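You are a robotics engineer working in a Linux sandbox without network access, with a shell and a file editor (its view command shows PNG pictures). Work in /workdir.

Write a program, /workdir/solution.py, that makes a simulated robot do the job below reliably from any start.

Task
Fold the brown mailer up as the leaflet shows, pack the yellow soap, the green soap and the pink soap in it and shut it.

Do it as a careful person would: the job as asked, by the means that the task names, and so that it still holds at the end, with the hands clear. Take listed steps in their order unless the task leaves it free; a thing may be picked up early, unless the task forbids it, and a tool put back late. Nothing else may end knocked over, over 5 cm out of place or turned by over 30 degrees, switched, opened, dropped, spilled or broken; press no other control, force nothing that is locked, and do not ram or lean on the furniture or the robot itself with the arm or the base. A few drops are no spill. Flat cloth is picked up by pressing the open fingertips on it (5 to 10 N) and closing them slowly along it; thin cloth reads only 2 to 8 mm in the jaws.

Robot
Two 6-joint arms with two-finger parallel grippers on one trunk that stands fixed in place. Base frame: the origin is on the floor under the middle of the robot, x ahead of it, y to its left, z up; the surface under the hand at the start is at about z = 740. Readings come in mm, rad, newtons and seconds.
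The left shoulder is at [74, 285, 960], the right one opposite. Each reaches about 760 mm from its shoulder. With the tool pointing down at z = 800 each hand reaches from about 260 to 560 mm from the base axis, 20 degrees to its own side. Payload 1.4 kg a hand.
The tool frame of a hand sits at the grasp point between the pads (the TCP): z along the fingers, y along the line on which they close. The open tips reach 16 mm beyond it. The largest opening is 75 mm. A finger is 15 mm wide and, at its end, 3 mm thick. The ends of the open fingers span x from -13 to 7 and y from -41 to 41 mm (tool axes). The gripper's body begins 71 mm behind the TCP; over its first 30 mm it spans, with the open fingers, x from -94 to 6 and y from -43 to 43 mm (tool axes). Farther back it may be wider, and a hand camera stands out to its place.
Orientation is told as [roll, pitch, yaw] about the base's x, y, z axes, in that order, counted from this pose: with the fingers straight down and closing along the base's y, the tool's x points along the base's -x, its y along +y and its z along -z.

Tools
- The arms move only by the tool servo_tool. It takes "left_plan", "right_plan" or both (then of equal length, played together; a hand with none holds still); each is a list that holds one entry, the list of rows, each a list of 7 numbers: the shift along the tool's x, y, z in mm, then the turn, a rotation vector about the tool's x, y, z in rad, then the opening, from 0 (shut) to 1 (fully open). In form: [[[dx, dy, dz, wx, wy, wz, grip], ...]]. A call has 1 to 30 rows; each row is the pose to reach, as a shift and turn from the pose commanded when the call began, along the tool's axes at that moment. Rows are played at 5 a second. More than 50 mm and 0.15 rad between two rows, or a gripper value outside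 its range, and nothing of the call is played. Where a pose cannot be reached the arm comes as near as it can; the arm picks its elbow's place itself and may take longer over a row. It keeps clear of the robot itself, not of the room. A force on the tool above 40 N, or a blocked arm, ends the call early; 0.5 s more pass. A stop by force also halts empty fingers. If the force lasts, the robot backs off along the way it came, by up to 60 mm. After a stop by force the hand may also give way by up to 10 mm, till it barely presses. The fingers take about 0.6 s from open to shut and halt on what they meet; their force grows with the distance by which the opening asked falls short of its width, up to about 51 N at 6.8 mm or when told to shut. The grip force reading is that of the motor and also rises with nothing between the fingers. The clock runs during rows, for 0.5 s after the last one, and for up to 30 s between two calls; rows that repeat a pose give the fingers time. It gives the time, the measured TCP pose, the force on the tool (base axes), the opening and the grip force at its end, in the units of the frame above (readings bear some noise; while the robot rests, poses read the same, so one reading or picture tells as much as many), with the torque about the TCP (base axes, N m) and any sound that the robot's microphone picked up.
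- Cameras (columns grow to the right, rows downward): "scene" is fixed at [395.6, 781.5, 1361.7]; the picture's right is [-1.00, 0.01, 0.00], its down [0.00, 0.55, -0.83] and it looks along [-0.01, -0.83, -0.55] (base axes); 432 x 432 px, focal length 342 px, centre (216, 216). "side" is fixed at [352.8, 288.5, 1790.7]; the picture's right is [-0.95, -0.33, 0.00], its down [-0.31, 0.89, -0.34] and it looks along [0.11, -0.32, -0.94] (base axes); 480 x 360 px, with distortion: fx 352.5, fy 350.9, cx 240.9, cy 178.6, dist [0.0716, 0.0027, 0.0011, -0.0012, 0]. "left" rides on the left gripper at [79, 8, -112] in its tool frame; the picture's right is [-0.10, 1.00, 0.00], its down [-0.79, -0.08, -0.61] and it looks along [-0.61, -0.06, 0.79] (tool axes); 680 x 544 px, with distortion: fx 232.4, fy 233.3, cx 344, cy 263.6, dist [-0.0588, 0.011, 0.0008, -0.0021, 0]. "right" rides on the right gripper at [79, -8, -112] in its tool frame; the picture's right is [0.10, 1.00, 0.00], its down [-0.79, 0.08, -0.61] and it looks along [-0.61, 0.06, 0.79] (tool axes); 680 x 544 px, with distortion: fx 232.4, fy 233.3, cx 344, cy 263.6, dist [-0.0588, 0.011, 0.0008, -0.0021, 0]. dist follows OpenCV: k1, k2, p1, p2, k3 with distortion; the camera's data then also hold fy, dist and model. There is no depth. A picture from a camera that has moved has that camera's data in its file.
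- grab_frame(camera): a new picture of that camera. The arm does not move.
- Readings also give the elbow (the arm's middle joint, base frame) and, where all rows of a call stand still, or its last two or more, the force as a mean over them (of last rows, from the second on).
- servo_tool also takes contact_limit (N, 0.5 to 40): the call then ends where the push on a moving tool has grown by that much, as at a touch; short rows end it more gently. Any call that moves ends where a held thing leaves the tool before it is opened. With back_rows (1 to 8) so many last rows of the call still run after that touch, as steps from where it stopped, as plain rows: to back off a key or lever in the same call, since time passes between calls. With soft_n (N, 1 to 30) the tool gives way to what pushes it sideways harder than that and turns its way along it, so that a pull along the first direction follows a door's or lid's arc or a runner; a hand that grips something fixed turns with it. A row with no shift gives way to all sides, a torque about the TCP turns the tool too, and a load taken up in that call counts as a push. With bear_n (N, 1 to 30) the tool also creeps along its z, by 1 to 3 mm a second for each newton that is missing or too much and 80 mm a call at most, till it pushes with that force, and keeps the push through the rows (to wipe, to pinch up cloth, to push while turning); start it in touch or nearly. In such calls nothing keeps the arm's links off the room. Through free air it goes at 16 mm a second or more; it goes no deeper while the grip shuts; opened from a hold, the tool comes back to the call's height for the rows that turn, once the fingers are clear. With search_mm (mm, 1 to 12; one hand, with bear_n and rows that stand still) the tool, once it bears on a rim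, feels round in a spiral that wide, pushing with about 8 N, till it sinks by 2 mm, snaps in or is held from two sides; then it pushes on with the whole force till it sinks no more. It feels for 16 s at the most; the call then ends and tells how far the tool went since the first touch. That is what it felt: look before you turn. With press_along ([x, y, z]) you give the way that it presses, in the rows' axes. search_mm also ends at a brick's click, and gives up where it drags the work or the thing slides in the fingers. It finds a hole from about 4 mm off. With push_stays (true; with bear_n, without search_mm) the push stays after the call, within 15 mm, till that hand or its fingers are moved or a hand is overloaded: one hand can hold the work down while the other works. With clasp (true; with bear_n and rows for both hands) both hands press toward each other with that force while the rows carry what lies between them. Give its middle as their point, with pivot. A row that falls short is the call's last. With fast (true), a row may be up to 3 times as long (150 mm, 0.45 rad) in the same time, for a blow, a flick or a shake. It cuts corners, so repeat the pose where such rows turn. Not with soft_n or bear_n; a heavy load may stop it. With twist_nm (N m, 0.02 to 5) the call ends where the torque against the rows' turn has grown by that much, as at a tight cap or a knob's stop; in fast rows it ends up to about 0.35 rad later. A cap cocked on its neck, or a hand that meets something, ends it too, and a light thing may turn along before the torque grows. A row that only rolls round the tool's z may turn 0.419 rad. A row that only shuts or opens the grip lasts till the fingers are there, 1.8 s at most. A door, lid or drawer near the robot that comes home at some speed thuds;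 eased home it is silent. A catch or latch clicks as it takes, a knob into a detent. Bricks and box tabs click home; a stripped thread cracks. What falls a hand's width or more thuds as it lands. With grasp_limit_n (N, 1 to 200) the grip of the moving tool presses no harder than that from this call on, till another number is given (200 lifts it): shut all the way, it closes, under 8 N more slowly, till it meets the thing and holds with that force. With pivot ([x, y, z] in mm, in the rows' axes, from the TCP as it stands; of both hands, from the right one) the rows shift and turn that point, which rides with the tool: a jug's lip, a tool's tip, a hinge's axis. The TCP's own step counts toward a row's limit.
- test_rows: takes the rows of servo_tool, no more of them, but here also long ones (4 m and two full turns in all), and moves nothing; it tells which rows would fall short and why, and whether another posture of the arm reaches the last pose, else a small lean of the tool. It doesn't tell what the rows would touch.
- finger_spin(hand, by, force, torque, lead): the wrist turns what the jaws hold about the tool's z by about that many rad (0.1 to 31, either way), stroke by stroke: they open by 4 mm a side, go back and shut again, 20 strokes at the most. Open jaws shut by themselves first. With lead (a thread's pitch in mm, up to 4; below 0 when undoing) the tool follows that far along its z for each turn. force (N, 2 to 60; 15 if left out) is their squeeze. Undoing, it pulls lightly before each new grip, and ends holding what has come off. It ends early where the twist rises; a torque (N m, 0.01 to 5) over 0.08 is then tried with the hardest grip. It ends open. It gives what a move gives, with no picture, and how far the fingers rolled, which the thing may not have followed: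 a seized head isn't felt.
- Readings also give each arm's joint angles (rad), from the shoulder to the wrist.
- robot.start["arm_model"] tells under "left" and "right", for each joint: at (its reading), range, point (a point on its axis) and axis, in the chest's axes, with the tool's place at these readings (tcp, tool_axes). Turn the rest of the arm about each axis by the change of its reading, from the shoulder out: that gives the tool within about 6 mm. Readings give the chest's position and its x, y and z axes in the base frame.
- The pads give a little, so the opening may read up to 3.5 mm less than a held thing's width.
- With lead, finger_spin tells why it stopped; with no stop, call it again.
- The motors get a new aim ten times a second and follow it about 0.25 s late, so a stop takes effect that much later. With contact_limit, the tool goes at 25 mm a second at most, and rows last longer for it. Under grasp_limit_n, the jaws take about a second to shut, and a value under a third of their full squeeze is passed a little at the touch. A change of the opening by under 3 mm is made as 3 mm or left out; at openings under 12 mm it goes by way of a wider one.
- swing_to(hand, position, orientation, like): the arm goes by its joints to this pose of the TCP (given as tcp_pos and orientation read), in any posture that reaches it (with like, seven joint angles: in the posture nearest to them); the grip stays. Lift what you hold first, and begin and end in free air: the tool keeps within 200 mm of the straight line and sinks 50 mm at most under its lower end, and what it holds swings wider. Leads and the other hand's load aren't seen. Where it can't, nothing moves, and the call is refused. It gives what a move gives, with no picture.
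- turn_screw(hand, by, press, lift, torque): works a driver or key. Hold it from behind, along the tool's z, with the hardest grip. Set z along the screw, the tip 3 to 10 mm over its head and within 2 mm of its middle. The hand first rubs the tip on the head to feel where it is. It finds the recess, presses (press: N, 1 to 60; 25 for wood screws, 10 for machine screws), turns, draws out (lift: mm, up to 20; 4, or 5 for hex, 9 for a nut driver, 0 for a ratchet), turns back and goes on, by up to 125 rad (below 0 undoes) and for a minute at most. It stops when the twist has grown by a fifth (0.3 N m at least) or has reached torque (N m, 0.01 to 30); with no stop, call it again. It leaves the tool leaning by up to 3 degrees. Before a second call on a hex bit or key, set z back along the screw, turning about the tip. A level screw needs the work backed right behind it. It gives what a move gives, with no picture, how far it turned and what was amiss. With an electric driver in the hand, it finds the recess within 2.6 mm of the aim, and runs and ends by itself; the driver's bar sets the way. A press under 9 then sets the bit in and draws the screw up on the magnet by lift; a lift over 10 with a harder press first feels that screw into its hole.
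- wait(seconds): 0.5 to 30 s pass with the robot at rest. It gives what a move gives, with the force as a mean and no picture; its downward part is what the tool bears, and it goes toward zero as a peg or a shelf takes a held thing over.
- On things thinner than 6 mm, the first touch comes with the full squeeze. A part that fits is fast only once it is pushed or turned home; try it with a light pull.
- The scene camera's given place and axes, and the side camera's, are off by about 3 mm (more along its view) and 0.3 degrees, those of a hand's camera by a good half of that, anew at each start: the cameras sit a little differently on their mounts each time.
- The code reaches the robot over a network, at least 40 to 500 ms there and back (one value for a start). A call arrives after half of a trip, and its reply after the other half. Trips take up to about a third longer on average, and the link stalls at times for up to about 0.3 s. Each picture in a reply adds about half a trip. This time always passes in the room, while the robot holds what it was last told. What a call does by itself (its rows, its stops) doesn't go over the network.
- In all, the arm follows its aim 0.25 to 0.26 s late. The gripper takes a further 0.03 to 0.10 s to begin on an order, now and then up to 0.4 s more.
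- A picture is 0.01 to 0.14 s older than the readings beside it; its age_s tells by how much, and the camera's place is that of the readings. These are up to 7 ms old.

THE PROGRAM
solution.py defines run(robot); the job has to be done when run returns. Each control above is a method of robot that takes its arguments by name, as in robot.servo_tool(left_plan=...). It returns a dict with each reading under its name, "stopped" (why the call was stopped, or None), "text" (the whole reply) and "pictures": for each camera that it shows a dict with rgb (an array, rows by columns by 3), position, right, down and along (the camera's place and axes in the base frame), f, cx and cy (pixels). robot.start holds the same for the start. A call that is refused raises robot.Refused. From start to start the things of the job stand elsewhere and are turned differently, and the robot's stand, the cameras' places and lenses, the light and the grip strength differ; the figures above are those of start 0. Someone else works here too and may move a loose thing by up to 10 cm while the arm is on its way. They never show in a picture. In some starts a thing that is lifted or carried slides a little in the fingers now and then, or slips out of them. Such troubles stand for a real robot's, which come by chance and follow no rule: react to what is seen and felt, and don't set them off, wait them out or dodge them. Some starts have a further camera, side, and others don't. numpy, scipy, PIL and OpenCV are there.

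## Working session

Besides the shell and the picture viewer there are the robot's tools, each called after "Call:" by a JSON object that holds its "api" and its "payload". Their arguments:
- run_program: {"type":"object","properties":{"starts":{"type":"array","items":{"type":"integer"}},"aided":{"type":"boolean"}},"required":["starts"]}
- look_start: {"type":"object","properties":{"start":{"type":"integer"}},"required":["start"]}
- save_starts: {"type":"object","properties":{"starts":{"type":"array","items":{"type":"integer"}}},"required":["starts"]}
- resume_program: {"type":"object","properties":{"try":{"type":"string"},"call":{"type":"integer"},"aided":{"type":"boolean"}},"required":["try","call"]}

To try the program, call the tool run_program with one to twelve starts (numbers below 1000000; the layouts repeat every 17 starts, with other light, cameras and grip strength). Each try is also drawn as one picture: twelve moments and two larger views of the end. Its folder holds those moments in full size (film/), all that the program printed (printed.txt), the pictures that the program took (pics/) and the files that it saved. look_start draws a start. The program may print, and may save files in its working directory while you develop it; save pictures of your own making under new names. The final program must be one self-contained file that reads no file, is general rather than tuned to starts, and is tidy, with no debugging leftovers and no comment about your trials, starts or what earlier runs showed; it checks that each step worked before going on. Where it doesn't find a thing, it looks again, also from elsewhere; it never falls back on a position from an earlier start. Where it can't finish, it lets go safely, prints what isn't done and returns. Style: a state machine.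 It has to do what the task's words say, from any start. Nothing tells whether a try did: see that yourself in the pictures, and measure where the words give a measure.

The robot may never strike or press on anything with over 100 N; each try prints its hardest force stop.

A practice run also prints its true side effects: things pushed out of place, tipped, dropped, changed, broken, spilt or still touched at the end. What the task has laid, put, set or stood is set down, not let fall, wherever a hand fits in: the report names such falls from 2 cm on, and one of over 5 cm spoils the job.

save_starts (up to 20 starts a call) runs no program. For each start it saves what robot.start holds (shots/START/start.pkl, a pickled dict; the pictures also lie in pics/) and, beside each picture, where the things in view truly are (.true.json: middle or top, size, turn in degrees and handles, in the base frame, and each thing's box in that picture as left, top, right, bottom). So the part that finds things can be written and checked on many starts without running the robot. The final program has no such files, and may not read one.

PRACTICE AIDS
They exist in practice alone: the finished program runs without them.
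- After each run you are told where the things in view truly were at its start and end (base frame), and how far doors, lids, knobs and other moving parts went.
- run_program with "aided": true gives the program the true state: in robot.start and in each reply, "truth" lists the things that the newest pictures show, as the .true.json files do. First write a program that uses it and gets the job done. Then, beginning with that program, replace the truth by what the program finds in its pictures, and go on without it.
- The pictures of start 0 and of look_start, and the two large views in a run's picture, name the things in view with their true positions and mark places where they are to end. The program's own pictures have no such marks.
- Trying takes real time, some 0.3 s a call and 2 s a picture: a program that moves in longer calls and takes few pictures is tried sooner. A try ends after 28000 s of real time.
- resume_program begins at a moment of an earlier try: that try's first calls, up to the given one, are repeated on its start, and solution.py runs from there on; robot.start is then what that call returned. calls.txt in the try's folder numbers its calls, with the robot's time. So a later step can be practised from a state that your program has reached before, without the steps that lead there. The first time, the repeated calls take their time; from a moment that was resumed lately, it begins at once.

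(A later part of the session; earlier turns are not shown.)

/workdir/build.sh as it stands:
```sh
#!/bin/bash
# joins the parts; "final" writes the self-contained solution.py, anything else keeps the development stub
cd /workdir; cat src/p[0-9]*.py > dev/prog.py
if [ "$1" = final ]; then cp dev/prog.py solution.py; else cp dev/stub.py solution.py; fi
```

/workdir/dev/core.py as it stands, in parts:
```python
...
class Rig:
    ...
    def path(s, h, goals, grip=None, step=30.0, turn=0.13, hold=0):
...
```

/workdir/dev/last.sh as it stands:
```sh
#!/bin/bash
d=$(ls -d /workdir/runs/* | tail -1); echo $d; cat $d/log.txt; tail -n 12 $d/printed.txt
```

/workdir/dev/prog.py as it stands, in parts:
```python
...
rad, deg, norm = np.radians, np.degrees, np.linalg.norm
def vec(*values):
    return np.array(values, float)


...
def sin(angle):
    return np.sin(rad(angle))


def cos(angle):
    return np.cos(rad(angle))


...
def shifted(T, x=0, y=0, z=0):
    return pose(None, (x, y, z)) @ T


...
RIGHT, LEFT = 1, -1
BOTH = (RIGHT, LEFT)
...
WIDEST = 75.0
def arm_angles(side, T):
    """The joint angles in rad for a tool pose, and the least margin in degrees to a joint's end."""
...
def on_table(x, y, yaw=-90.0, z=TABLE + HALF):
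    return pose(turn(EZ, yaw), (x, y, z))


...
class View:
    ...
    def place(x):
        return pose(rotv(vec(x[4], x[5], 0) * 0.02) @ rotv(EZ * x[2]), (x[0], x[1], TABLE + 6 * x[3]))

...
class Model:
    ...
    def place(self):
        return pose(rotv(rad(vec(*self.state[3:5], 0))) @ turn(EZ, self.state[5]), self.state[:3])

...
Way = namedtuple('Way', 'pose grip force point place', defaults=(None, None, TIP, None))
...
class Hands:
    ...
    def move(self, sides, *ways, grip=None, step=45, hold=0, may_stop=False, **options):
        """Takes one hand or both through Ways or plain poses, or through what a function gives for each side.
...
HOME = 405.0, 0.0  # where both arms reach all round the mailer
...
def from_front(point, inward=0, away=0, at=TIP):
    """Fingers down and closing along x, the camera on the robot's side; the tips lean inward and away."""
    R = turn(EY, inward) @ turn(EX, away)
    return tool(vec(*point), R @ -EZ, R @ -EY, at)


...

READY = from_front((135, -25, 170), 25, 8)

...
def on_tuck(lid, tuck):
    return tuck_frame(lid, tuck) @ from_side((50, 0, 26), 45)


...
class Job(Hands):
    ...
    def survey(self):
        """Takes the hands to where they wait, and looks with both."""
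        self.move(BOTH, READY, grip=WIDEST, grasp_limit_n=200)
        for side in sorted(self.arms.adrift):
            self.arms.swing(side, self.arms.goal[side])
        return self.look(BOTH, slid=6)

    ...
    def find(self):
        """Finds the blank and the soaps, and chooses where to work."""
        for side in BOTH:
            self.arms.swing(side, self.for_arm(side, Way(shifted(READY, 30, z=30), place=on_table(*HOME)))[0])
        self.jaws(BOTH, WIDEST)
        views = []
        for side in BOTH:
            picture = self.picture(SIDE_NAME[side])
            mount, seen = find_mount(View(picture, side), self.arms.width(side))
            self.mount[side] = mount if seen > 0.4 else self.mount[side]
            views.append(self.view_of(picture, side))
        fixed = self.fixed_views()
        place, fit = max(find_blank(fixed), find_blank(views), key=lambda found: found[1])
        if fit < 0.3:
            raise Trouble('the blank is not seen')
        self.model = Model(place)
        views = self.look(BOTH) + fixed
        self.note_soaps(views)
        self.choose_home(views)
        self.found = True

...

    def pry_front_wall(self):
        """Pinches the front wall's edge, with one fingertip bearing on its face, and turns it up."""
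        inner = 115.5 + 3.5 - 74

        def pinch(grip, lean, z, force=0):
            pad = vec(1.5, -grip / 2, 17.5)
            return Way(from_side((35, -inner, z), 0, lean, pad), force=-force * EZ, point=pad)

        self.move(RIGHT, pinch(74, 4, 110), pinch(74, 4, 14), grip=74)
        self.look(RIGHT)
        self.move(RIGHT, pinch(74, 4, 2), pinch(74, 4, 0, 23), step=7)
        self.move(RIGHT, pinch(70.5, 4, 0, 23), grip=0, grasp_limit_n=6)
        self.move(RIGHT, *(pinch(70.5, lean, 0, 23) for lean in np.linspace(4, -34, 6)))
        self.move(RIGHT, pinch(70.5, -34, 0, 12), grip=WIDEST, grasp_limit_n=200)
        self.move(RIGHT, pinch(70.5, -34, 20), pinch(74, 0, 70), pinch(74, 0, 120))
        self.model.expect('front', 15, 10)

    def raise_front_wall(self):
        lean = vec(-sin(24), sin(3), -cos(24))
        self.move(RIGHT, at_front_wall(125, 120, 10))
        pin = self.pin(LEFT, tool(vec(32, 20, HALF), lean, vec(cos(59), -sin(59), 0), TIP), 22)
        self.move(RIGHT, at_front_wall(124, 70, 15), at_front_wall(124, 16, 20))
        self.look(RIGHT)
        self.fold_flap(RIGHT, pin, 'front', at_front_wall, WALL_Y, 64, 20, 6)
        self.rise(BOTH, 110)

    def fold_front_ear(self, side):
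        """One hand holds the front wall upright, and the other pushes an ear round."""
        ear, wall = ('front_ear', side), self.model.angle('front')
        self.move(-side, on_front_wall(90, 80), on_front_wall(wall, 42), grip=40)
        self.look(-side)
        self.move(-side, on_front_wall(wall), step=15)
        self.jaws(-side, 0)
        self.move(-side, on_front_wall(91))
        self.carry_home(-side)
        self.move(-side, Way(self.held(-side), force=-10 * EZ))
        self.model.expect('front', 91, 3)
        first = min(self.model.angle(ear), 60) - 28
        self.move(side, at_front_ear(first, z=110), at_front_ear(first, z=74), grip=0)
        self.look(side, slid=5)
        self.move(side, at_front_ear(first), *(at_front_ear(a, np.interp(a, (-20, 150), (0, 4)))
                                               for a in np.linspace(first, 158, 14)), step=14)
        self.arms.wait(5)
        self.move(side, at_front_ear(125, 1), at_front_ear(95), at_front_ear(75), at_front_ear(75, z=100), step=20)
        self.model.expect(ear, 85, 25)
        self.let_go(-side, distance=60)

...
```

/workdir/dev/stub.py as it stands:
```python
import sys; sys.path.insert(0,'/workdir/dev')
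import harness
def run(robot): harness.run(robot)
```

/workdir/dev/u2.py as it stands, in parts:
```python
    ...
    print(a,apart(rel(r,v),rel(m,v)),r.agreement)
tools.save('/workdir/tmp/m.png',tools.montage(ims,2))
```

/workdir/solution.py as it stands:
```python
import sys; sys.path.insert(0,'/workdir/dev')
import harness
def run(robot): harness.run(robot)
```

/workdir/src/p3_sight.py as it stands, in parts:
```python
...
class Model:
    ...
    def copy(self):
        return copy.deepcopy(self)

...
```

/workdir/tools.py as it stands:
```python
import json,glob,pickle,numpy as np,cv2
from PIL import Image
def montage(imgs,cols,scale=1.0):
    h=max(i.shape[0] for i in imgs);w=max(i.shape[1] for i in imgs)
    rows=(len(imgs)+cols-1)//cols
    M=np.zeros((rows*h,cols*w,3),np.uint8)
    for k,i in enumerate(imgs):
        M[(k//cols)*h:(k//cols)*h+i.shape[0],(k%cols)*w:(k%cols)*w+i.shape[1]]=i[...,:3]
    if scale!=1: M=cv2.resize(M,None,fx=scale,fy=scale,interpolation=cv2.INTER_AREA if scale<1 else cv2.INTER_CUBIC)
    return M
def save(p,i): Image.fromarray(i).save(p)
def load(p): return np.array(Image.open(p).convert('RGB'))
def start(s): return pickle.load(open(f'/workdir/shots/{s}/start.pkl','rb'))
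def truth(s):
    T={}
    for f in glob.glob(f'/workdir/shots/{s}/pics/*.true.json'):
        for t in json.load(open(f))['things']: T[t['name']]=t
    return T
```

```bash
cd /workdir; python3 - <<'EOF'
s=open('src/p6_job.py').read()
s=s.replace("""        self.move(BOTH, READY, grip=WIDEST, grasp_limit_n=200)
""","""        place = on_table(*np.clip(self.model.place[:2, 3], (360, -70), (440, 70)))
        self.move(BOTH, Way(READY, place=place), grip=WIDEST, grasp_limit_n=200)
""")
a=s.index("    def pry_front_wall"); b=s.index("    def fold_front_ear")
t=s[a:b].replace("RIGHT","side").replace("LEFT","-side").replace("inner = 115.5 + 3.5 - 74","side, inner = self.nearer_hand(), 115.5 + 3.5 - 74").replace("(35, -inner, z)","(50, -inner, z)")
t=t.replace("pinch(70.5, -34, 20), pinch(74, 0, 70)","pinch(70.5, -30, 14), pinch(74, 0, 70)").replace("        lean = vec(-sin(24), sin(3), -cos(24))","        side, lean = self.nearer_hand(), vec(-sin(24), sin(3), -cos(24))")
t='''    def nearer_hand(self):
        return RIGHT if self.model.place[1, 3] < 0 else LEFT

'''+t
s=s[:a]+t+s[b:]
s=s.replace("Way(shifted(READY, 30, z=30), place=on_table(*HOME))","Way(shifted(READY, z=30), place=on_table(*HOME))")
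open('src/p6_job.py','w').write(s)
s=open('src/p5_poses.py').read()
s=s.replace("READY = from_front((135, -25, 170), 25, 8)","READY = from_front((160, -25, 170), 28, 8)")
open('src/p5_poses.py','w').write(s)
EOF
./build.sh; python3 dev/dry2.py quick 2>&1 | grep -v "^The mailer" | grep -v edge; python3 - <<'EOF'
import sys; sys.path[:0]=['/workdir/dev']
from prog import *
np.set_printoptions(precision=0,suppress=True)
for y in (-25,25):
  for l,t in ((0,0),(-15,56),(-30,112)): q,m=arm_angles(1,on_table(405,y)@on_tuck(l,t)); print(y,l,t,deg(q),round(m))
EOF
```

```text
1394 pry_front_wall marg:{2: 5, 13: 4}
1588 pack plate:{3: 6}
1635 crease_tuck marg:-1
-25 0 0 [ 18.  28.  82.  53.  48. -66.] 35
-25 -15 56 [ 23.   7. 129.  -9.  62. -70.] 46
-25 -30 112 [ 26.  36. 149. -89.  71. -86.] -1
25 0 0 [ 24.  31.  79.  48.  50. -58.] 40
25 -15 56 [ 31.  11. 124. -11.  68. -66.] 51
25 -30 112 [ 34.  37. 143. -84.  79. -85.] 4
```

```bash
cd /workdir; echo '{"halt":1,"stop":["SIDE_WALL"]}' > dev/opts.json; cat > dev/sum.sh <<'EOF'
#!/bin/bash
# usage: sum.sh RUN [full]  - one line a state
for d in /workdir/runs/$1_start*; do echo "--- $(basename $d)"
if [ -n "$2" ]; then cat $d/log.txt; else
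python3 - $d <<'PY'
import sys,re
L=open(sys.argv[1]+'/log.txt').read().split('\n'); out=''; 
for l in L:
    if l.startswith('=='): m=re.match(r'== (\w+) \[(.*)\] call (\d+)',l); out+=f"\n{m[1]} {m[2]} c{m[3]}"
    elif l.startswith('  survey'): out+=' -> '+re.search(r'v\d+',l)[0]+' '+l[l.rindex(' ag'):][1:]
    elif l.startswith('     >'): out+=' |'+l[6:70] if 'was asked' not in l and 'force on the tool changed' not in l else ' |touch'
    elif not l.startswith('  ') or l.startswith(('  !!','   box','  File','    ')) and not l.startswith('     L'): out+=' '+l.strip()
print(out.strip())
PY
fi; done
EOF
chmod +x dev/sum.sh; cat > dev/vs.py <<'EOF'
import sys; sys.path.insert(0,'/workdir')
from tools import *
d=glob.glob(f'/workdir/runs/{sys.argv[1]}')[0] if '_' in sys.argv[1] else glob.glob(f'/workdir/runs/{sys.argv[1]}_*')[0]
ims=[]
for a in sys.argv[2:]:
    i=load(f'{d}/v{int(a):03d}.jpg'); i=(i[:400,60:620] if i.shape[0]==544 else (i[16:416] if i.shape[0]==432 else i)).copy(); cv2.putText(i,a,(4,16),0,.6,(255,255,0),2); ims.append(i)
save('/workdir/tmp/m.png',montage(ims,min(3 if len(ims)!=4 else 2,len(ims))))
EOF
```

```text
(no output)
```

Call:
{"api": "run_program", "payload": {"starts": [0,2,7], "aided": true}}

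```text
start 0: the program ran to its end; ended at 134 s after 87 calls; force stops 0; side effects: none; picture: runs/080_start0/film.png
truly, at the start (base frame, mm): brown mailer middle [371.0, -9.0, 741.0], turned -105.0 degrees; yellow soap middle [337.0, 270.0, 748.0], turned -115.0 degrees; brown mailer inside top [375.0, -10.0, 743.0], turned -105.0 degrees; green soap middle [333.0, -352.0, 748.0], turned -125.0 degrees; pink soap middle [510.0, -338.0, 748.0], turned -106.0 degrees; brown mailer right inner wall middle [320.0, -201.0, 741.0], turned to -0.0 degrees (shut 90.0, open 0.0); brown mailer right wall top middle [329.0, -168.0, 741.0], turned to -0.0 degrees (shut 90.0, open 0.0); brown mailer right outer wall middle [338.0, -134.0, 741.0], turned to -0.0 degrees (shut 90.0, open 0.0); brown mailer right back ear middle [420.0, -143.0, 741.0], turned to 0.0 degrees (shut 90.0, open 0.0); brown mailer front wall middle [291.0, 12.0, 741.0], turned to 0.0 degrees (shut 90.0, open 0.0); brown mailer right front ear middle [262.0, -102.0, 741.0], turned to -0.0 degrees (shut 90.0, open 0.0); brown mailer left front ear middle [322.0, 126.0, 741.0], turned to -0.0 degrees (shut 90.0, open 0.0); brown mailer right lid wing middle [502.0, -157.0, 741.0], turned to 0.0 degrees (shut 90.0, open 0.0); brown mailer left outer wall middle [404.0, 117.0, 741.0], turned to -0.0 degrees (shut 90.0, open 0.0); brown mailer back wall middle [452.0, -30.0, 741.0], turned to -0.0 degrees (shut 90.0, open 0.0); brown mailer left wall top middle [413.0, 151.0, 741.0], turned to -0.0 degrees (shut 90.0, open 0.0)
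truly, at the end (base frame, mm): brown mailer middle [369.0, -23.0, 742.0], turned -97.0 degrees; yellow soap middle [337.0, 270.0, 748.0], turned -115.0 degrees; brown mailer inside top [373.0, -23.0, 743.0], turned -97.0 degrees; green soap middle [333.0, -352.0, 748.0], turned -125.0 degrees; pink soap middle [510.0, -338.0, 748.0], turned -106.0 degrees; brown mailer right back ear middle [438.0, -126.0, 764.0], turned to 91.7 degrees (shut 90.0, open 0.0); brown mailer left back ear middle [461.0, 61.0, 764.0], turned to 92.7 degrees (shut 90.0, open 0.0); brown mailer right lid wing middle [518.0, -152.0, 742.0], turned to 0.0 degrees (shut 90.0, open 0.0); brown mailer left outer wall middle [385.0, 106.0, 742.0], turned to 0.0 degrees (shut 90.0, open 0.0); brown mailer back wall middle [451.0, -33.0, 742.0], turned to -0.0 degrees (shut 90.0, open 0.0); brown mailer right outer wall middle [353.0, -152.0, 742.0], turned to 0.0 degrees (shut 90.0, open 0.0); brown mailer left lid wing middle [545.0, 67.0, 742.0], turned to 0.0 degrees (shut 90.0, open 0.0); brown mailer left wall top middle [389.0, 141.0, 742.0], turned to 0.0 degrees (shut 90.0, open 0.0); brown mailer right wall top middle [349.0, -186.0, 742.0], turned to -0.0 degrees (shut 90.0, open 0.0); brown mailer lid middle [532.0, -43.0, 742.0], turned to 0.0 degrees (shut 90.0, open 0.0); brown mailer left inner wall middle [393.0, 175.0, 742.0], turned to -0.0 degrees (shut 90.0, open 0.0)
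truly, parts that move: brown mailer right inner wall turns from 90 (shut) to 0 (open) degrees: -0 at the start, -0 to -0 on the way, -0 at the end; brown mailer right wall top turns from 90 (shut) to 0 (open) degrees: -0 at the start, -0 to -0 on the way, -0 at the end; brown mailer right outer wall turns from 90 (shut) to 0 (open) degrees: -0 at the start, -0 to -0 on the way, 0 at the end; brown mailer right back ear turns from 90 (shut) to 0 (open) degrees: 0 at the start, 0 to 156.8 on the way, 91.7 at the end; brown mailer front wall turns from 90 (shut) to 0 (open) degrees: 0 at the start, 0 to 0 on the way, 0 at the end; brown mailer right front ear turns from 90 (shut) to 0 (open) degrees: -0 at the start, -0 to -0 on the way, 0 at the end; brown mailer left front ear turns from 90 (shut) to 0 (open) degrees: -0 at the start, -0 to -0 on the way, 0 at the end; brown mailer right lid wing turns from 90 (shut) to 0 (open) degrees: 0 at the start, 0 to 0 on the way, 0 at the end
raise_back_wall: out of reach

start 2: the program ran to its end; ended at 168 s after 112 calls; force stops 0; side effects: none; picture: runs/080_start2/film.png
truly, at the start (base frame, mm): brown mailer middle [351.0, 33.0, 741.0], turned -31.0 degrees; yellow soap middle [360.0, 331.0, 748.0], turned -57.0 degrees; brown mailer inside top [353.0, 37.0, 743.0], turned -31.0 degrees; green soap middle [288.0, -320.0, 748.0], turned -102.0 degrees; pink soap middle [408.0, -302.0, 748.0], turned -82.0 degrees; brown mailer back wall middle [394.0, 105.0, 741.0], turned to -0.0 degrees (shut 90.0, open 0.0); brown mailer right front ear middle [411.0, -97.0, 741.0], turned to -0.0 degrees (shut 90.0, open 0.0); brown mailer left outer wall middle [240.0, 100.0, 741.0], turned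 to -0.0 degrees (shut 90.0, open 0.0); brown mailer left back ear middle [292.0, 163.0, 741.0], turned to 0.0 degrees (shut 90.0, open 0.0); brown mailer front wall middle [309.0, -38.0, 741.0], turned to 0.0 degrees (shut 90.0, open 0.0); brown mailer left wall top middle [210.0, 117.0, 741.0], turned to -0.0 degrees (shut 90.0, open 0.0); brown mailer left front ear middle [209.0, 23.0, 741.0], turned to -0.0 degrees (shut 90.0, open 0.0); brown mailer lid middle [435.0, 175.0, 741.0], turned to -0.0 degrees (shut 90.0, open 0.0); brown mailer left lid wing middle [341.0, 231.0, 741.0], turned to 0.0 degrees (shut 90.0, open 0.0); brown mailer left inner wall middle [180.0, 135.0, 741.0], turned to -0.0 degrees (shut 90.0, open 0.0); brown mailer right back ear middle [494.0, 43.0, 741.0], turned to 0.0 degrees (shut 90.0, open 0.0)
truly, at the end (base frame, mm): brown mailer middle [350.0, 13.0, 742.0], turned -79.0 degrees; yellow soap middle [360.0, 331.0, 748.0], turned -57.0 degrees; brown mailer inside top [354.0, 14.0, 743.0], turned -79.0 degrees; green soap middle [343.0, -390.0, 748.0], turned -90.0 degrees; pink soap middle [408.0, -302.0, 748.0], turned -82.0 degrees; brown mailer left back ear middle [411.0, 121.0, 764.0], turned to 94.5 degrees (shut 90.0, open 0.0); brown mailer right back ear middle [448.0, -63.0, 764.0], turned to 92.2 degrees (shut 90.0, open 0.0); brown mailer left lid wing middle [489.0, 154.0, 742.0], turned to 0.0 degrees (shut 90.0, open 0.0); brown mailer left outer wall middle [324.0, 141.0, 742.0], turned to 0.0 degrees (shut 90.0, open 0.0); brown mailer right lid wing middle [532.0, -62.0, 742.0], turned to 0.0 degrees (shut 90.0, open 0.0); brown mailer back wall middle [431.0, 30.0, 742.0], turned to -0.0 degrees (shut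 90.0, open 0.0); brown mailer right outer wall middle [375.0, -114.0, 742.0], turned to 0.0 degrees (shut 90.0, open 0.0); brown mailer left wall top middle [317.0, 175.0, 742.0], turned to -0.0 degrees (shut 90.0, open 0.0); brown mailer right wall top middle [382.0, -148.0, 742.0], turned to 0.1 degrees (shut 90.0, open 0.0); brown mailer lid middle [511.0, 46.0, 742.0], turned to 0.0 degrees (shut 90.0, open 0.0); brown mailer right inner wall middle [389.0, -182.0, 742.0], turned to 0.0 degrees (shut 90.0, open 0.0)
truly, parts that move: brown mailer back wall turns from 90 (shut) to 0 (open) degrees: -0 at the start, -0 to -0 on the way, -0 at the end; brown mailer right front ear turns from 90 (shut) to 0 (open) degrees: -0 at the start, -0 to -0 on the way, 0 at the end; brown mailer left outer wall turns from 90 (shut) to 0 (open) degrees: -0 at the start, -0 to -0 on the way, 0 at the end; brown mailer left back ear turns from 90 (shut) to 0 (open) degrees: 0 at the start, 0 to 161.3 on the way, 94.5 at the end; brown mailer front wall turns from 90 (shut) to 0 (open) degrees: 0 at the start, 0 to 0 on the way, 0 at the end; brown mailer left wall top turns from 90 (shut) to 0 (open) degrees: -0 at the start, -0 to -0 on the way, -0 at the end; brown mailer left front ear turns from 90 (shut) to 0 (open) degrees: -0 at the start, -0 to -0 on the way, 0 at the end; brown mailer lid turns from 90 (shut) to 0 (open) degrees: -0 at the start, -0 to -0 on the way, 0 at the end
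raise_back_wall: out of reach

start 7: the program ran to its end; ended at 172 s after 112 calls; force stops 0; side effects: none; picture: runs/080_start7/film.png
truly, at the start (base frame, mm): brown mailer middle [463.0, 63.0, 741.0], turned -137.0 degrees; yellow soap middle [442.0, 397.0, 748.0], turned -126.0 degrees; brown mailer inside top [466.0, 60.0, 743.0], turned -137.0 degrees; green soap middle [432.0, -247.0, 748.0], turned -78.0 degrees; pink soap middle [572.0, -284.0, 748.0], turned -69.0 degrees; brown mailer right inner wall middle [318.0, -73.0, 741.0], turned to -0.0 degrees (shut 90.0, open 0.0); brown mailer right back ear middle [433.0, -77.0, 741.0], turned to 0.0 degrees (shut 90.0, open 0.0); brown mailer right wall top middle [343.0, -50.0, 741.0], turned to -0.0 degrees (shut 90.0, open 0.0); brown mailer right outer wall middle [368.0, -26.0, 741.0], turned to -0.0 degrees (shut 90.0, open 0.0); brown mailer right lid wing middle [495.0, -132.0, 741.0], turned to 0.0 degrees (shut 90.0, open 0.0); brown mailer front wall middle [407.0, 123.0, 741.0], turned to 0.0 degrees (shut 90.0, open 0.0); brown mailer right front ear middle [322.0, 42.0, 741.0], turned to -0.0 degrees (shut 90.0, open 0.0); brown mailer left front ear middle [493.0, 203.0, 741.0], turned to -0.0 degrees (shut 90.0, open 0.0); brown mailer back wall middle [520.0, 2.0, 741.0], turned to -0.0 degrees (shut 90.0, open 0.0); brown mailer lid middle [576.0, -57.0, 741.0], turned to -0.0 degrees (shut 90.0, open 0.0); brown mailer tuck flap middle [629.0, -114.0, 741.0], turned to -0.0 degrees (shut 90.0, open 0.0)
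truly, at the end (base frame, mm): brown mailer middle [368.0, 22.0, 742.0], turned -102.0 degrees; yellow soap middle [442.0, 397.0, 748.0], turned -126.0 degrees; brown mailer inside top [372.0, 21.0, 743.0], turned -102.0 degrees; green soap middle [432.0, -280.0, 748.0], turned -89.0 degrees; pink soap middle [572.0, -284.0, 748.0], turned -69.0 degrees; brown mailer right back ear middle [429.0, -87.0, 764.0], turned to 90.8 degrees (shut 90.0, open 0.0); brown mailer left back ear middle [467.0, 97.0, 764.0], turned to 93.2 degrees (shut 90.0, open 0.0); brown mailer right lid wing middle [507.0, -119.0, 742.0], turned to 0.0 degrees (shut 90.0, open 0.0); brown mailer right outer wall middle [342.0, -106.0, 742.0], turned to 0.0 degrees (shut 90.0, open 0.0); brown mailer back wall middle [450.0, 5.0, 741.0], turned to -0.0 degrees (shut 90.0, open 0.0); brown mailer left outer wall middle [395.0, 149.0, 742.0], turned to 0.0 degrees (shut 90.0, open 0.0); brown mailer left lid wing middle [552.0, 96.0, 742.0], turned to 0.0 degrees (shut 90.0, open 0.0); brown mailer right wall top middle [335.0, -140.0, 742.0], turned to 0.1 degrees (shut 90.0, open 0.0); brown mailer left wall top middle [402.0, 183.0, 742.0], turned to -0.0 degrees (shut 90.0, open 0.0); brown mailer lid middle [529.0, -11.0, 742.0], turned to 0.0 degrees (shut 90.0, open 0.0); brown mailer right inner wall middle [328.0, -173.0, 742.0], turned to -0.0 degrees (shut 90.0, open 0.0)
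truly, parts that move: brown mailer right inner wall turns from 90 (shut) to 0 (open) degrees: -0 at the start, -0 to -0 on the way, -0 at the end; brown mailer right back ear turns from 90 (shut) to 0 (open) degrees: 0 at the start, 0 to 155.7 on the way, 90.8 at the end; brown mailer right wall top turns from 90 (shut) to 0 (open) degrees: -0 at the start, -0 to 0.1 on the way, 0.1 at the end; brown mailer right outer wall turns from 90 (shut) to 0 (open) degrees: -0 at the start, -0 to -0 on the way, 0 at the end; brown mailer right lid wing turns from 90 (shut) to 0 (open) degrees: 0 at the start, 0 to 0 on the way, 0 at the end; brown mailer front wall turns from 90 (shut) to 0 (open) degrees: 0 at the start, 0 to 0 on the way, 0 at the end; brown mailer right front ear turns from 90 (shut) to 0 (open) degrees: -0 at the start, -0 to -0 on the way, 0 at the end; brown mailer left front ear turns from 90 (shut) to 0 (open) degrees: -0 at the start, -0 to -0 on the way, 0 at the end
raise_back_wall: out of reach
```

```bash
cd /workdir; dev/sum.sh 080
```

```text
--- 080_start0
FIND  c0 -> v2 ag0.85 box(371,-9,-105)
CENTRE np.True_ c12 -> v6 ag0.87 box(372,-17,-100)
CENTRE np.True_ c20 -> v10 ag0.89 box(371,-21,-98)
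CENTRE np.True_ c28 -> v14 ag0.88 box(369,-23,-97)
BACK_EAR 1 c36 -> v21 ag0.88 box(369,-23,-97) beR=6
BACK_EAR 1 c51 -> v27 ag0.86 box(369,-23,-97) beR=92
BACK_EAR -1 c67 -> v34 ag0.85 box(369,-23,-97) beL=93 beR=92
BACK_WALL  c85 | 86 left hand out of reach, approached as far as the arm can: ro !! TROUBLE Trouble('out of reach') [1360, 57] box(369,-23,-97) stopped
--- 080_start2
FIND  c0 -> v2 ag0.85 box(351,33,-31)
MOVE_SOAP 'green' c12 |touch -> v4 ag0.85 box(351,33,-31)
CENTRE np.True_ c31 -> v8 ag0.86 box(361,9,-57)
CENTRE np.True_ c39 -> v12 ag0.87 box(355,11,-70)
CENTRE np.True_ c47 -> v16 ag0.87 box(351,13,-77)
CENTRE np.True_ c55 -> v20 ag0.87 box(350,13,-79)
BACK_EAR 1 c63 -> v27 ag0.86 box(349,14,-79) beR=92
BACK_EAR -1 c81 -> v34 ag0.87 box(349,14,-79) beL=14 beR=92
BACK_EAR -1 c96 -> v39 ag0.85 box(350,13,-79) beL=94 beR=92
BACK_WALL  c110 | 111 right hand out of reach, approached as far as the arm can:  !! TROUBLE Trouble('out of reach') [1360, 57] box(350,13,-79) stopped
--- 080_start7
FIND  c0 -> v2 ag0.84 box(463,63,-137)
MOVE_SOAP 'green' c12 |touch -> v4 ag0.85 box(463,63,-137)
CENTRE np.True_ c31 -> v8 ag0.79 box(390,22,-116)
CENTRE np.True_ c39 -> v12 ag0.77 box(372,20,-107)
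CENTRE np.True_ c47 -> v16 ag0.78 box(369,22,-103)
CENTRE np.True_ c55 -> v20 ag0.77 box(368,22,-102)
BACK_EAR 1 c63 -> v27 ag0.78 box(368,22,-102) beR=10
BACK_EAR 1 c78 -> v32 ag0.75 box(368,22,-102) beR=91
BACK_EAR -1 c92 -> v39 ag0.75 box(368,22,-102) beL=93 beR=91
BACK_WALL  c110 | 111 left hand out of reach, approached as far as the arm can: r !! TROUBLE Trouble('out of reach') [1360, 57] box(368,22,-102) stopped
```

```bash
cd /workdir; ls; wc -l src/*; cat build.sh; cat src/p1_geometry.py src/p2_mailer.py
```

```text
build.sh
dev
pics
runs
shots
solution.py
src
start0
tmp
tools.py
  211 src/p1_geometry.py
  116 src/p2_mailer.py
  453 src/p3_sight.py
  209 src/p4_motion.py
  113 src/p5_poses.py
  608 src/p6_job.py
 1710 total
#!/bin/bash
# joins the parts; "final" writes the self-contained solution.py, anything else keeps the development stub
cd /workdir; cat src/p[0-9]*.py > dev/prog.py
if [ "$1" = final ]; then cp dev/prog.py solution.py; else cp dev/stub.py solution.py; fi
"""Folds a roll-end mailer from its flat blank, packs three soaps in it and shuts it.

The program is a state machine (class Job). It keeps a model of the mailer (its place on the mat and
the angle of each crease) and fits that model to the hand cameras' pictures. The next state is chosen
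from what the model shows, so a step that did not take is done again.

Lengths are in mm, forces in newtons, and angles in degrees unless a name or a docstring says rad.
"""
import copy
from collections import Counter, namedtuple
from enum import Enum

import cv2
import numpy as np
from scipy.ndimage import gaussian_filter1d
from scipy.optimize import least_squares
from scipy.spatial import ConvexHull
from scipy.spatial.transform import Rotation

# ---------------------------------------------------------------------------------------- geometry

EX, EY, EZ = np.eye(3)
TOOL_DOWN = np.diag([-1.0, 1.0, -1.0])
TABLE = 740.0
rad, deg, norm = np.radians, np.degrees, np.linalg.norm


def vec(*values):
    return np.array(values, float)


def unit(v):
    return np.asarray(v, float) / norm(v)


def sin(angle):
    return np.sin(rad(angle))


def cos(angle):
    return np.cos(rad(angle))


def rotv(w):
    """The rotation matrix of a rotation vector in rad."""
    return cv2.Rodrigues(np.asarray(w, float).reshape(3))[0]


def logr(R):
    """The rotation vector in rad of a rotation matrix."""
    return Rotation.from_matrix(R).as_rotvec()


def turn(axis, angle):
    return rotv(np.asarray(axis, float) * rad(angle))


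def pose(R=None, p=(0, 0, 0)):
    T = np.eye(4)
    if R is not None:
        T[:3, :3] = R
    T[:3, 3] = p
    return T


def inv(T):
    return pose(T[:3, :3].T, -T[:3, :3].T @ T[:3, 3])


def apply(T, points):
    return np.asarray(points, float) @ T[:3, :3].T + T[:3, 3]


def about(point, axis, angle):
    """The turn about an axis through a point."""
    R = turn(axis, angle)
    return pose(R, point - R @ np.asarray(point, float))


def shifted(T, x=0, y=0, z=0):
    return pose(None, (x, y, z)) @ T


def backed(T, distance):
    """A tool pose drawn back along its fingers."""
    return T @ pose(None, (0, 0, -distance))


def between(A, B, t):
    return pose(A[:3, :3] @ rotv(t * logr(A[:3, :3].T @ B[:3, :3])), A[:3, 3] + t * (B[:3, 3] - A[:3, 3]))


def apart(A, B):
    """The distance and the angle between two poses."""
    return norm(A[:3, 3] - B[:3, 3]), deg(norm(logr(A[:3, :3].T @ B[:3, :3])))


def yaw_of(T):
    return deg(np.arctan2(T[1, 0], T[0, 0]))


def orthonormal(M):
    U, _, V = np.linalg.svd(M)
    return U @ V


def tool(point, z, x, at=(0, 0, 0)):
    """The tool pose with these axes that has its own point `at` on `point`."""
    z = unit(z)
    x = unit(x - (np.asarray(x, float) @ z) * z)
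    R = np.c_[x, np.cross(z, x), z]
    return pose(R, point - R @ np.asarray(at, float))


# -------------------------------------------------------------------------------------------- arms

RIGHT, LEFT = 1, -1
BOTH = (RIGHT, LEFT)
SIDE_NAME = {RIGHT: 'right', LEFT: 'left'}
JOINT_LOW = vec(-2.58, -1.53, 0.035, -1.535, 0.035, -2.059)
JOINT_HIGH = vec(3.02, 2.06, 3.05, 1.535, 3.106, 2.059)
JOINT_STIFFNESS = vec(330, 600, 400, 25, 13, 14) * 1000  # N mm per rad
JOINT_LAG = rad(vec(0.08, 0.2, 0.18, 0.62, 0.55, 0.6))  # how far friction makes each joint trail
WRIST = vec(-44, 0, -166.3)  # in the tool's frame
WIDEST = 75.0


def arm_angles(side, T):
    """The joint angles in rad for a tool pose, and the least margin in degrees to a joint's end."""
    x, z = T[:3, 0], T[:3, 2]
    wrist = apply(T, WRIST) - vec(60, -300 * side, 960)
    azimuth = np.arctan2(wrist[1], wrist[0])
    radial, across = vec(np.cos(azimuth), np.sin(azimuth), 0), vec(-np.sin(azimuth), np.cos(azimuth), 0)
    last = unit(vec(z @ radial, z[2]))
    out, high = np.hypot(wrist[0], wrist[1]) - 20 - 74 * last[0], wrist[2] - 74 * last[1]
    upper, lower, kink = 264.0, np.hypot(245, 60), np.arctan2(60, 245)
    far = np.clip(np.hypot(out, high), 60, upper + lower - 0.01)
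    q2 = np.pi / 2 - np.arctan2(high, out) - np.arccos((upper ** 2 + far ** 2 - lower ** 2) / (2 * upper * far))
    q3 = np.pi + kink - np.arccos((upper ** 2 + lower ** 2 - far ** 2) / (2 * upper * lower))
    q4 = (1.5 * np.pi - q2 - q3 - np.arctan2(last[1], last[0])) % (2 * np.pi) - np.pi
    normal = last[1] * radial - last[0] * EZ
    roll = np.arctan2(np.cross(normal, x) @ z, normal @ x)
    q = vec(side * azimuth, q2, q3, q4, np.pi / 2 - side * np.arcsin(np.clip(z @ across, -1, 1)), side * roll)
    return q, deg(min((q - JOINT_LOW).min(), (JOINT_HIGH - q).min(), q3 - kink - 0.05))


def arm_links(side, q):
    """The tool's pose at these joint angles, and the places of the elbow, the forearm's end and the wrist."""
    radial = vec(np.cos(q[0]), side * np.sin(q[0]), 0)

    def way(angle):
        return np.cos(angle) * radial + np.sin(angle) * EZ

    a1, a2, a3 = np.pi / 2 - np.cumsum(q[1:4])
    elbow = vec(60, -300 * side, 960) + 20 * radial + 264 * way(a1)
    knee = elbow + 245 * way(a2) + 60 * way(a2 + np.pi / 2)
    wrist = knee + 74 * way(a3)
    z = np.sin(q[4]) * way(a3) + side * np.cos(q[4]) * np.cross(EZ, radial)
    return tool(wrist, z, rotv(z * side * q[5]) @ -way(a3 + np.pi / 2), WRIST), elbow, knee, wrist


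def arm_bent(side, T, change):
    """The tool's pose when the joints turn by `change` (rad) from where they are at T."""
    q = arm_angles(side, T)[0]
    return arm_links(side, q + change)[0] @ inv(arm_links(side, q)[0]) @ T


def arm_give(side, T, force, point):
    """How far (rad) the soft joints must be overdriven for this point of the tool to push with this force."""
    q = arm_angles(side, T)[0]
    here = apply(arm_links(side, q)[0], point)
    moves = np.array([apply(arm_links(side, q + step)[0], point) - here for step in 0.001 * np.eye(6)]) * 1000
    return moves @ force / JOINT_STIFFNESS


def on_the_way(side, A, B, t):
    """A pose between A and B: the grasp point goes straight, and a wide turn goes the way that the joints allow."""
    T = between(A, B, t)
    if t < 1 and apart(A, B)[1] > 40:
        qa, qb = arm_angles(side, A)[0], arm_angles(side, B)[0]
        T[:3, :3] = arm_links(side, qa + t * (qb - qa))[0][:3, :3]
    return T


def ease(side, T):
    """The least of the arm's joint margin (degrees) and its gap (mm) to the plate that carries the arms."""
    q, margin = arm_angles(side, T)
    _, _, knee, wrist = arm_links(side, q)
    motor = wrist + 66 * unit(np.cross(np.cross(EZ, wrist - vec(60, -300 * side, 0)), knee - wrist))
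    balls = np.array([knee, wrist, motor, *apply(T, [(88, -8 * side, -118), (-72, 45, -66), (-72, -45, -66)])])
    gaps = norm(np.maximum(np.abs(balls - (0, 0, 866)) - (146, 420, 26), 0), axis=1) - (53, 37, 37, 21, 22, 22)
    return min(margin, gaps.min())


def hand_parts(width):
    """Convex pieces of a gripper as corner points in its tool frame; the last one is the camera's boom."""
    def box(xs, ys, zs):
        return np.array([(x, y, z) for x in xs for y in ys for z in zs], float)

    parts = []
    for s in (-1, 1):
        w = s * width / 2
        neck = box((-25.5, 6.8), (w, w + 7.2 * s), [-12])
        parts += [np.vstack([box((-3.5, 6.5), (w, w + 2.2 * s), [16.5]), box((-13, 6.6), (w, w + 4 * s), [6]), neck]),
                  np.vstack([neck, box((-55, 7), (w, w + 22 * s), [-47]), box((-62, 7), (w, w + 24 * s), [-60])]),
                  np.vstack([box((-55, -50), (w, w + 20 * s), [-46]), box((-94, -50), (w, w + 22 * s), (-58, -72))]),
                  box((-94, 7), (w - 30 * s, w + 25 * s), (-59, -73))]
    barrel = np.array([(31 * cos(a) - 44, 31 * sin(a), z) for a in range(0, 360, 30) for z in (-92, -215)])
    return parts + [box((-94, 7), (-44, 44), (-72, -92)), barrel, box((-20, 90), (-14, 14), (-124, -100))]


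# ------------------------------------------------------------------------------- the mailer's model
# The mailer's frame has its origin in the middle of the floor panel, x to the right and y toward the lid.

HALF = 1.5  # half the card's thickness
WALL_Y = 51.5  # where the front and back walls are hinged
EAR_X = 95.0
LID_LENGTH = 99.3
WALL_HEIGHT = 63.3


def blank_panels():
    """Each panel of the flat blank: its parent, a point on its crease, the crease's axis and its outline."""
    def whole(half):
        return half + [(-x, y) for x, y in reversed(half)]

    tuck = [(83, 214.1), (83, 251), (81.3, 259.4), (76.6, 266.6), (69.4, 271.3), (61, 273)]
    front = [(95, -51.5), (95, -115.5), (12, -115.5), (10, -109), (5, -104.8)]
    ear = [(95, 55.5), (139, 55.5), (143.2, 60), (143.2, 97), (117.5, 111.5), (95, 112.8)]
    wing = [(86.5, 117.7), (95, 118.7), (103, 121.3), (112, 126.5), (122, 135), (132, 147), (141, 160),
            (141, 189.5), (86.5, 209)]
    panels = {'floor': (None, (0, 0), (0, 0), whole([(98.3, -51.5), (98.3, 51.5)])),
              'front': ('floor', (0, -51.5), (-1, 0), whole(front)),
              'back': ('floor', (0, 51.5), (1, 0), whole([(95, 51.5), (95, 114.8)])),
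              'lid': ('back', (0, 114.8), (1, 0), whole([(86.5, 114.8), (86.5, 214.1)])),
              'tuck': ('lid', (0, 214.1), (1, 0), whole(tuck))}
    for side in (LEFT, RIGHT):
        strips = {'outer': [(98.3, 53.4), (161.3, 53.4)], 'top': [(161.3, 49.4), (168.1, 49.2)],
                  'inner': [(168.1, 49.2), (230.5, 46.6)]}
        flaps = [('front_ear', 'front', [(x, -y) for x, y in ear]), ('back_ear', 'back', ear), ('wing', 'lid', wing)]
        flaps += [(name, parent, strips[name] + [(x, -y) for x, y in reversed(strips[name])])
                  for name, parent in (('outer', 'floor'), ('top', ('outer', side)), ('inner', ('top', side)))]
        for name, parent, outline in flaps:
            panels[name, side] = (parent, (side * outline[0][0], 0), (0, -side), [(side * x, y) for x, y in outline])
    return panels


PANELS = blank_panels()
INDEX = {name: i for i, name in enumerate(PANELS)}
PARENT = [INDEX.get(panel[0], -1) for panel in PANELS.values()]
PIVOT = np.array([(*panel[1], 0) for panel in PANELS.values()], float)
AXIS = np.array([(*panel[2], 0) for panel in PANELS.values()], float)
OUTLINE = [np.array([(x, y, 0) for x, y in panel[3]], float) for panel in PANELS.values()]
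COUNT = len(PANELS)


def carried_by():
    """A table that tells whether crease j moves panel i."""
    table = np.eye(COUNT, dtype=bool)
    for i in range(1, COUNT):
        table[i] |= table[PARENT[i]]
    return table


def panel_atlas():
    """The panel's number at each half millimetre of the flat blank, and 255 beside it."""
    atlas = np.full((840, 1000), 255, np.uint8)
    for i, outline in enumerate(OUTLINE):
        cv2.fillPoly(atlas, [np.round((outline[:, :2] + (250, 130)) * 32).astype(np.int32)], i, shift=4)
    return atlas


MOVES, ATLAS = carried_by(), panel_atlas()


def panel_at(points):
    column = np.clip(np.round((points[..., 0] + 250) * 2), 0, 999).astype(int)
    row = np.clip(np.round((points[..., 1] + 130) * 2), 0, 839).astype(int)
    return ATLAS[row, column]


def rim_samples(step=4.0):
    """Points along the panels' rims: place, outward normal, panel, and the panel beyond (the same at a cut edge)."""
    rows = []
    for i, outline in enumerate(OUTLINE):
        for a, b in zip(outline, np.roll(outline, -1, 0)):
            n = max(1, round(norm(b - a) / step))
            out = np.cross(unit(b - a), EZ)
            if panel_at((a + b) / 2 - out) != i:
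                out = -out
            for t in (np.arange(n) + 0.5) / n:
                point = a + t * (b - a)
                j = int(panel_at(point + 1.2 * out))
                if j != PARENT[i]:
                    rows.append((*point, *out, i, j if j != 255 and PARENT[j] == i else i))
    for side in BOTH:  # the slots in the floor that take the tabs
        for y in (-7, -2.4, 2.4, 7):
            rows += [(side * 89.2, y, 0, side, 0, 0, 0, 0), (side * 94.2, y, 0, -side, 0, 0, 0, 0)]
    rows = np.array(rows)
    return rows[:, :3], rows[:, 3:6], rows[:, 6].astype(int), rows[:, 7].astype(int)


RIM_POINT, RIM_OUT, RIM_PANEL, RIM_NEXT = rim_samples()


def panel_frames(place, angles):
    """For each panel, the pose that takes it from the flat blank to where it is."""
    frames = [place]
    for i in range(1, COUNT):
        frames.append(frames[PARENT[i]] @ about(PIVOT[i], AXIS[i], angles[i]))
    return np.array(frames)


def cast(frames, eye, points):
    """Where each ray from the eye through a point meets each panel (1 at the point, inf for a miss)."""
    R = frames[:, :3, :3]
    origin = np.einsum('kji,kj->ki', R, eye - frames[:, :3, 3])
    ray = (points - eye) @ R
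    t = -origin[:, None, 2] / np.where(np.abs(ray[..., 2]) < 1e-9, 1e-9, ray[..., 2])
    hit = panel_at(origin[:, None] + t[..., None] * ray) == np.arange(COUNT)[:, None]
    return np.where(hit & (t > 0), t, np.inf)


def on_table(x, y, yaw=-90.0, z=TABLE + HALF):
    return pose(turn(EZ, yaw), (x, y, z))
```

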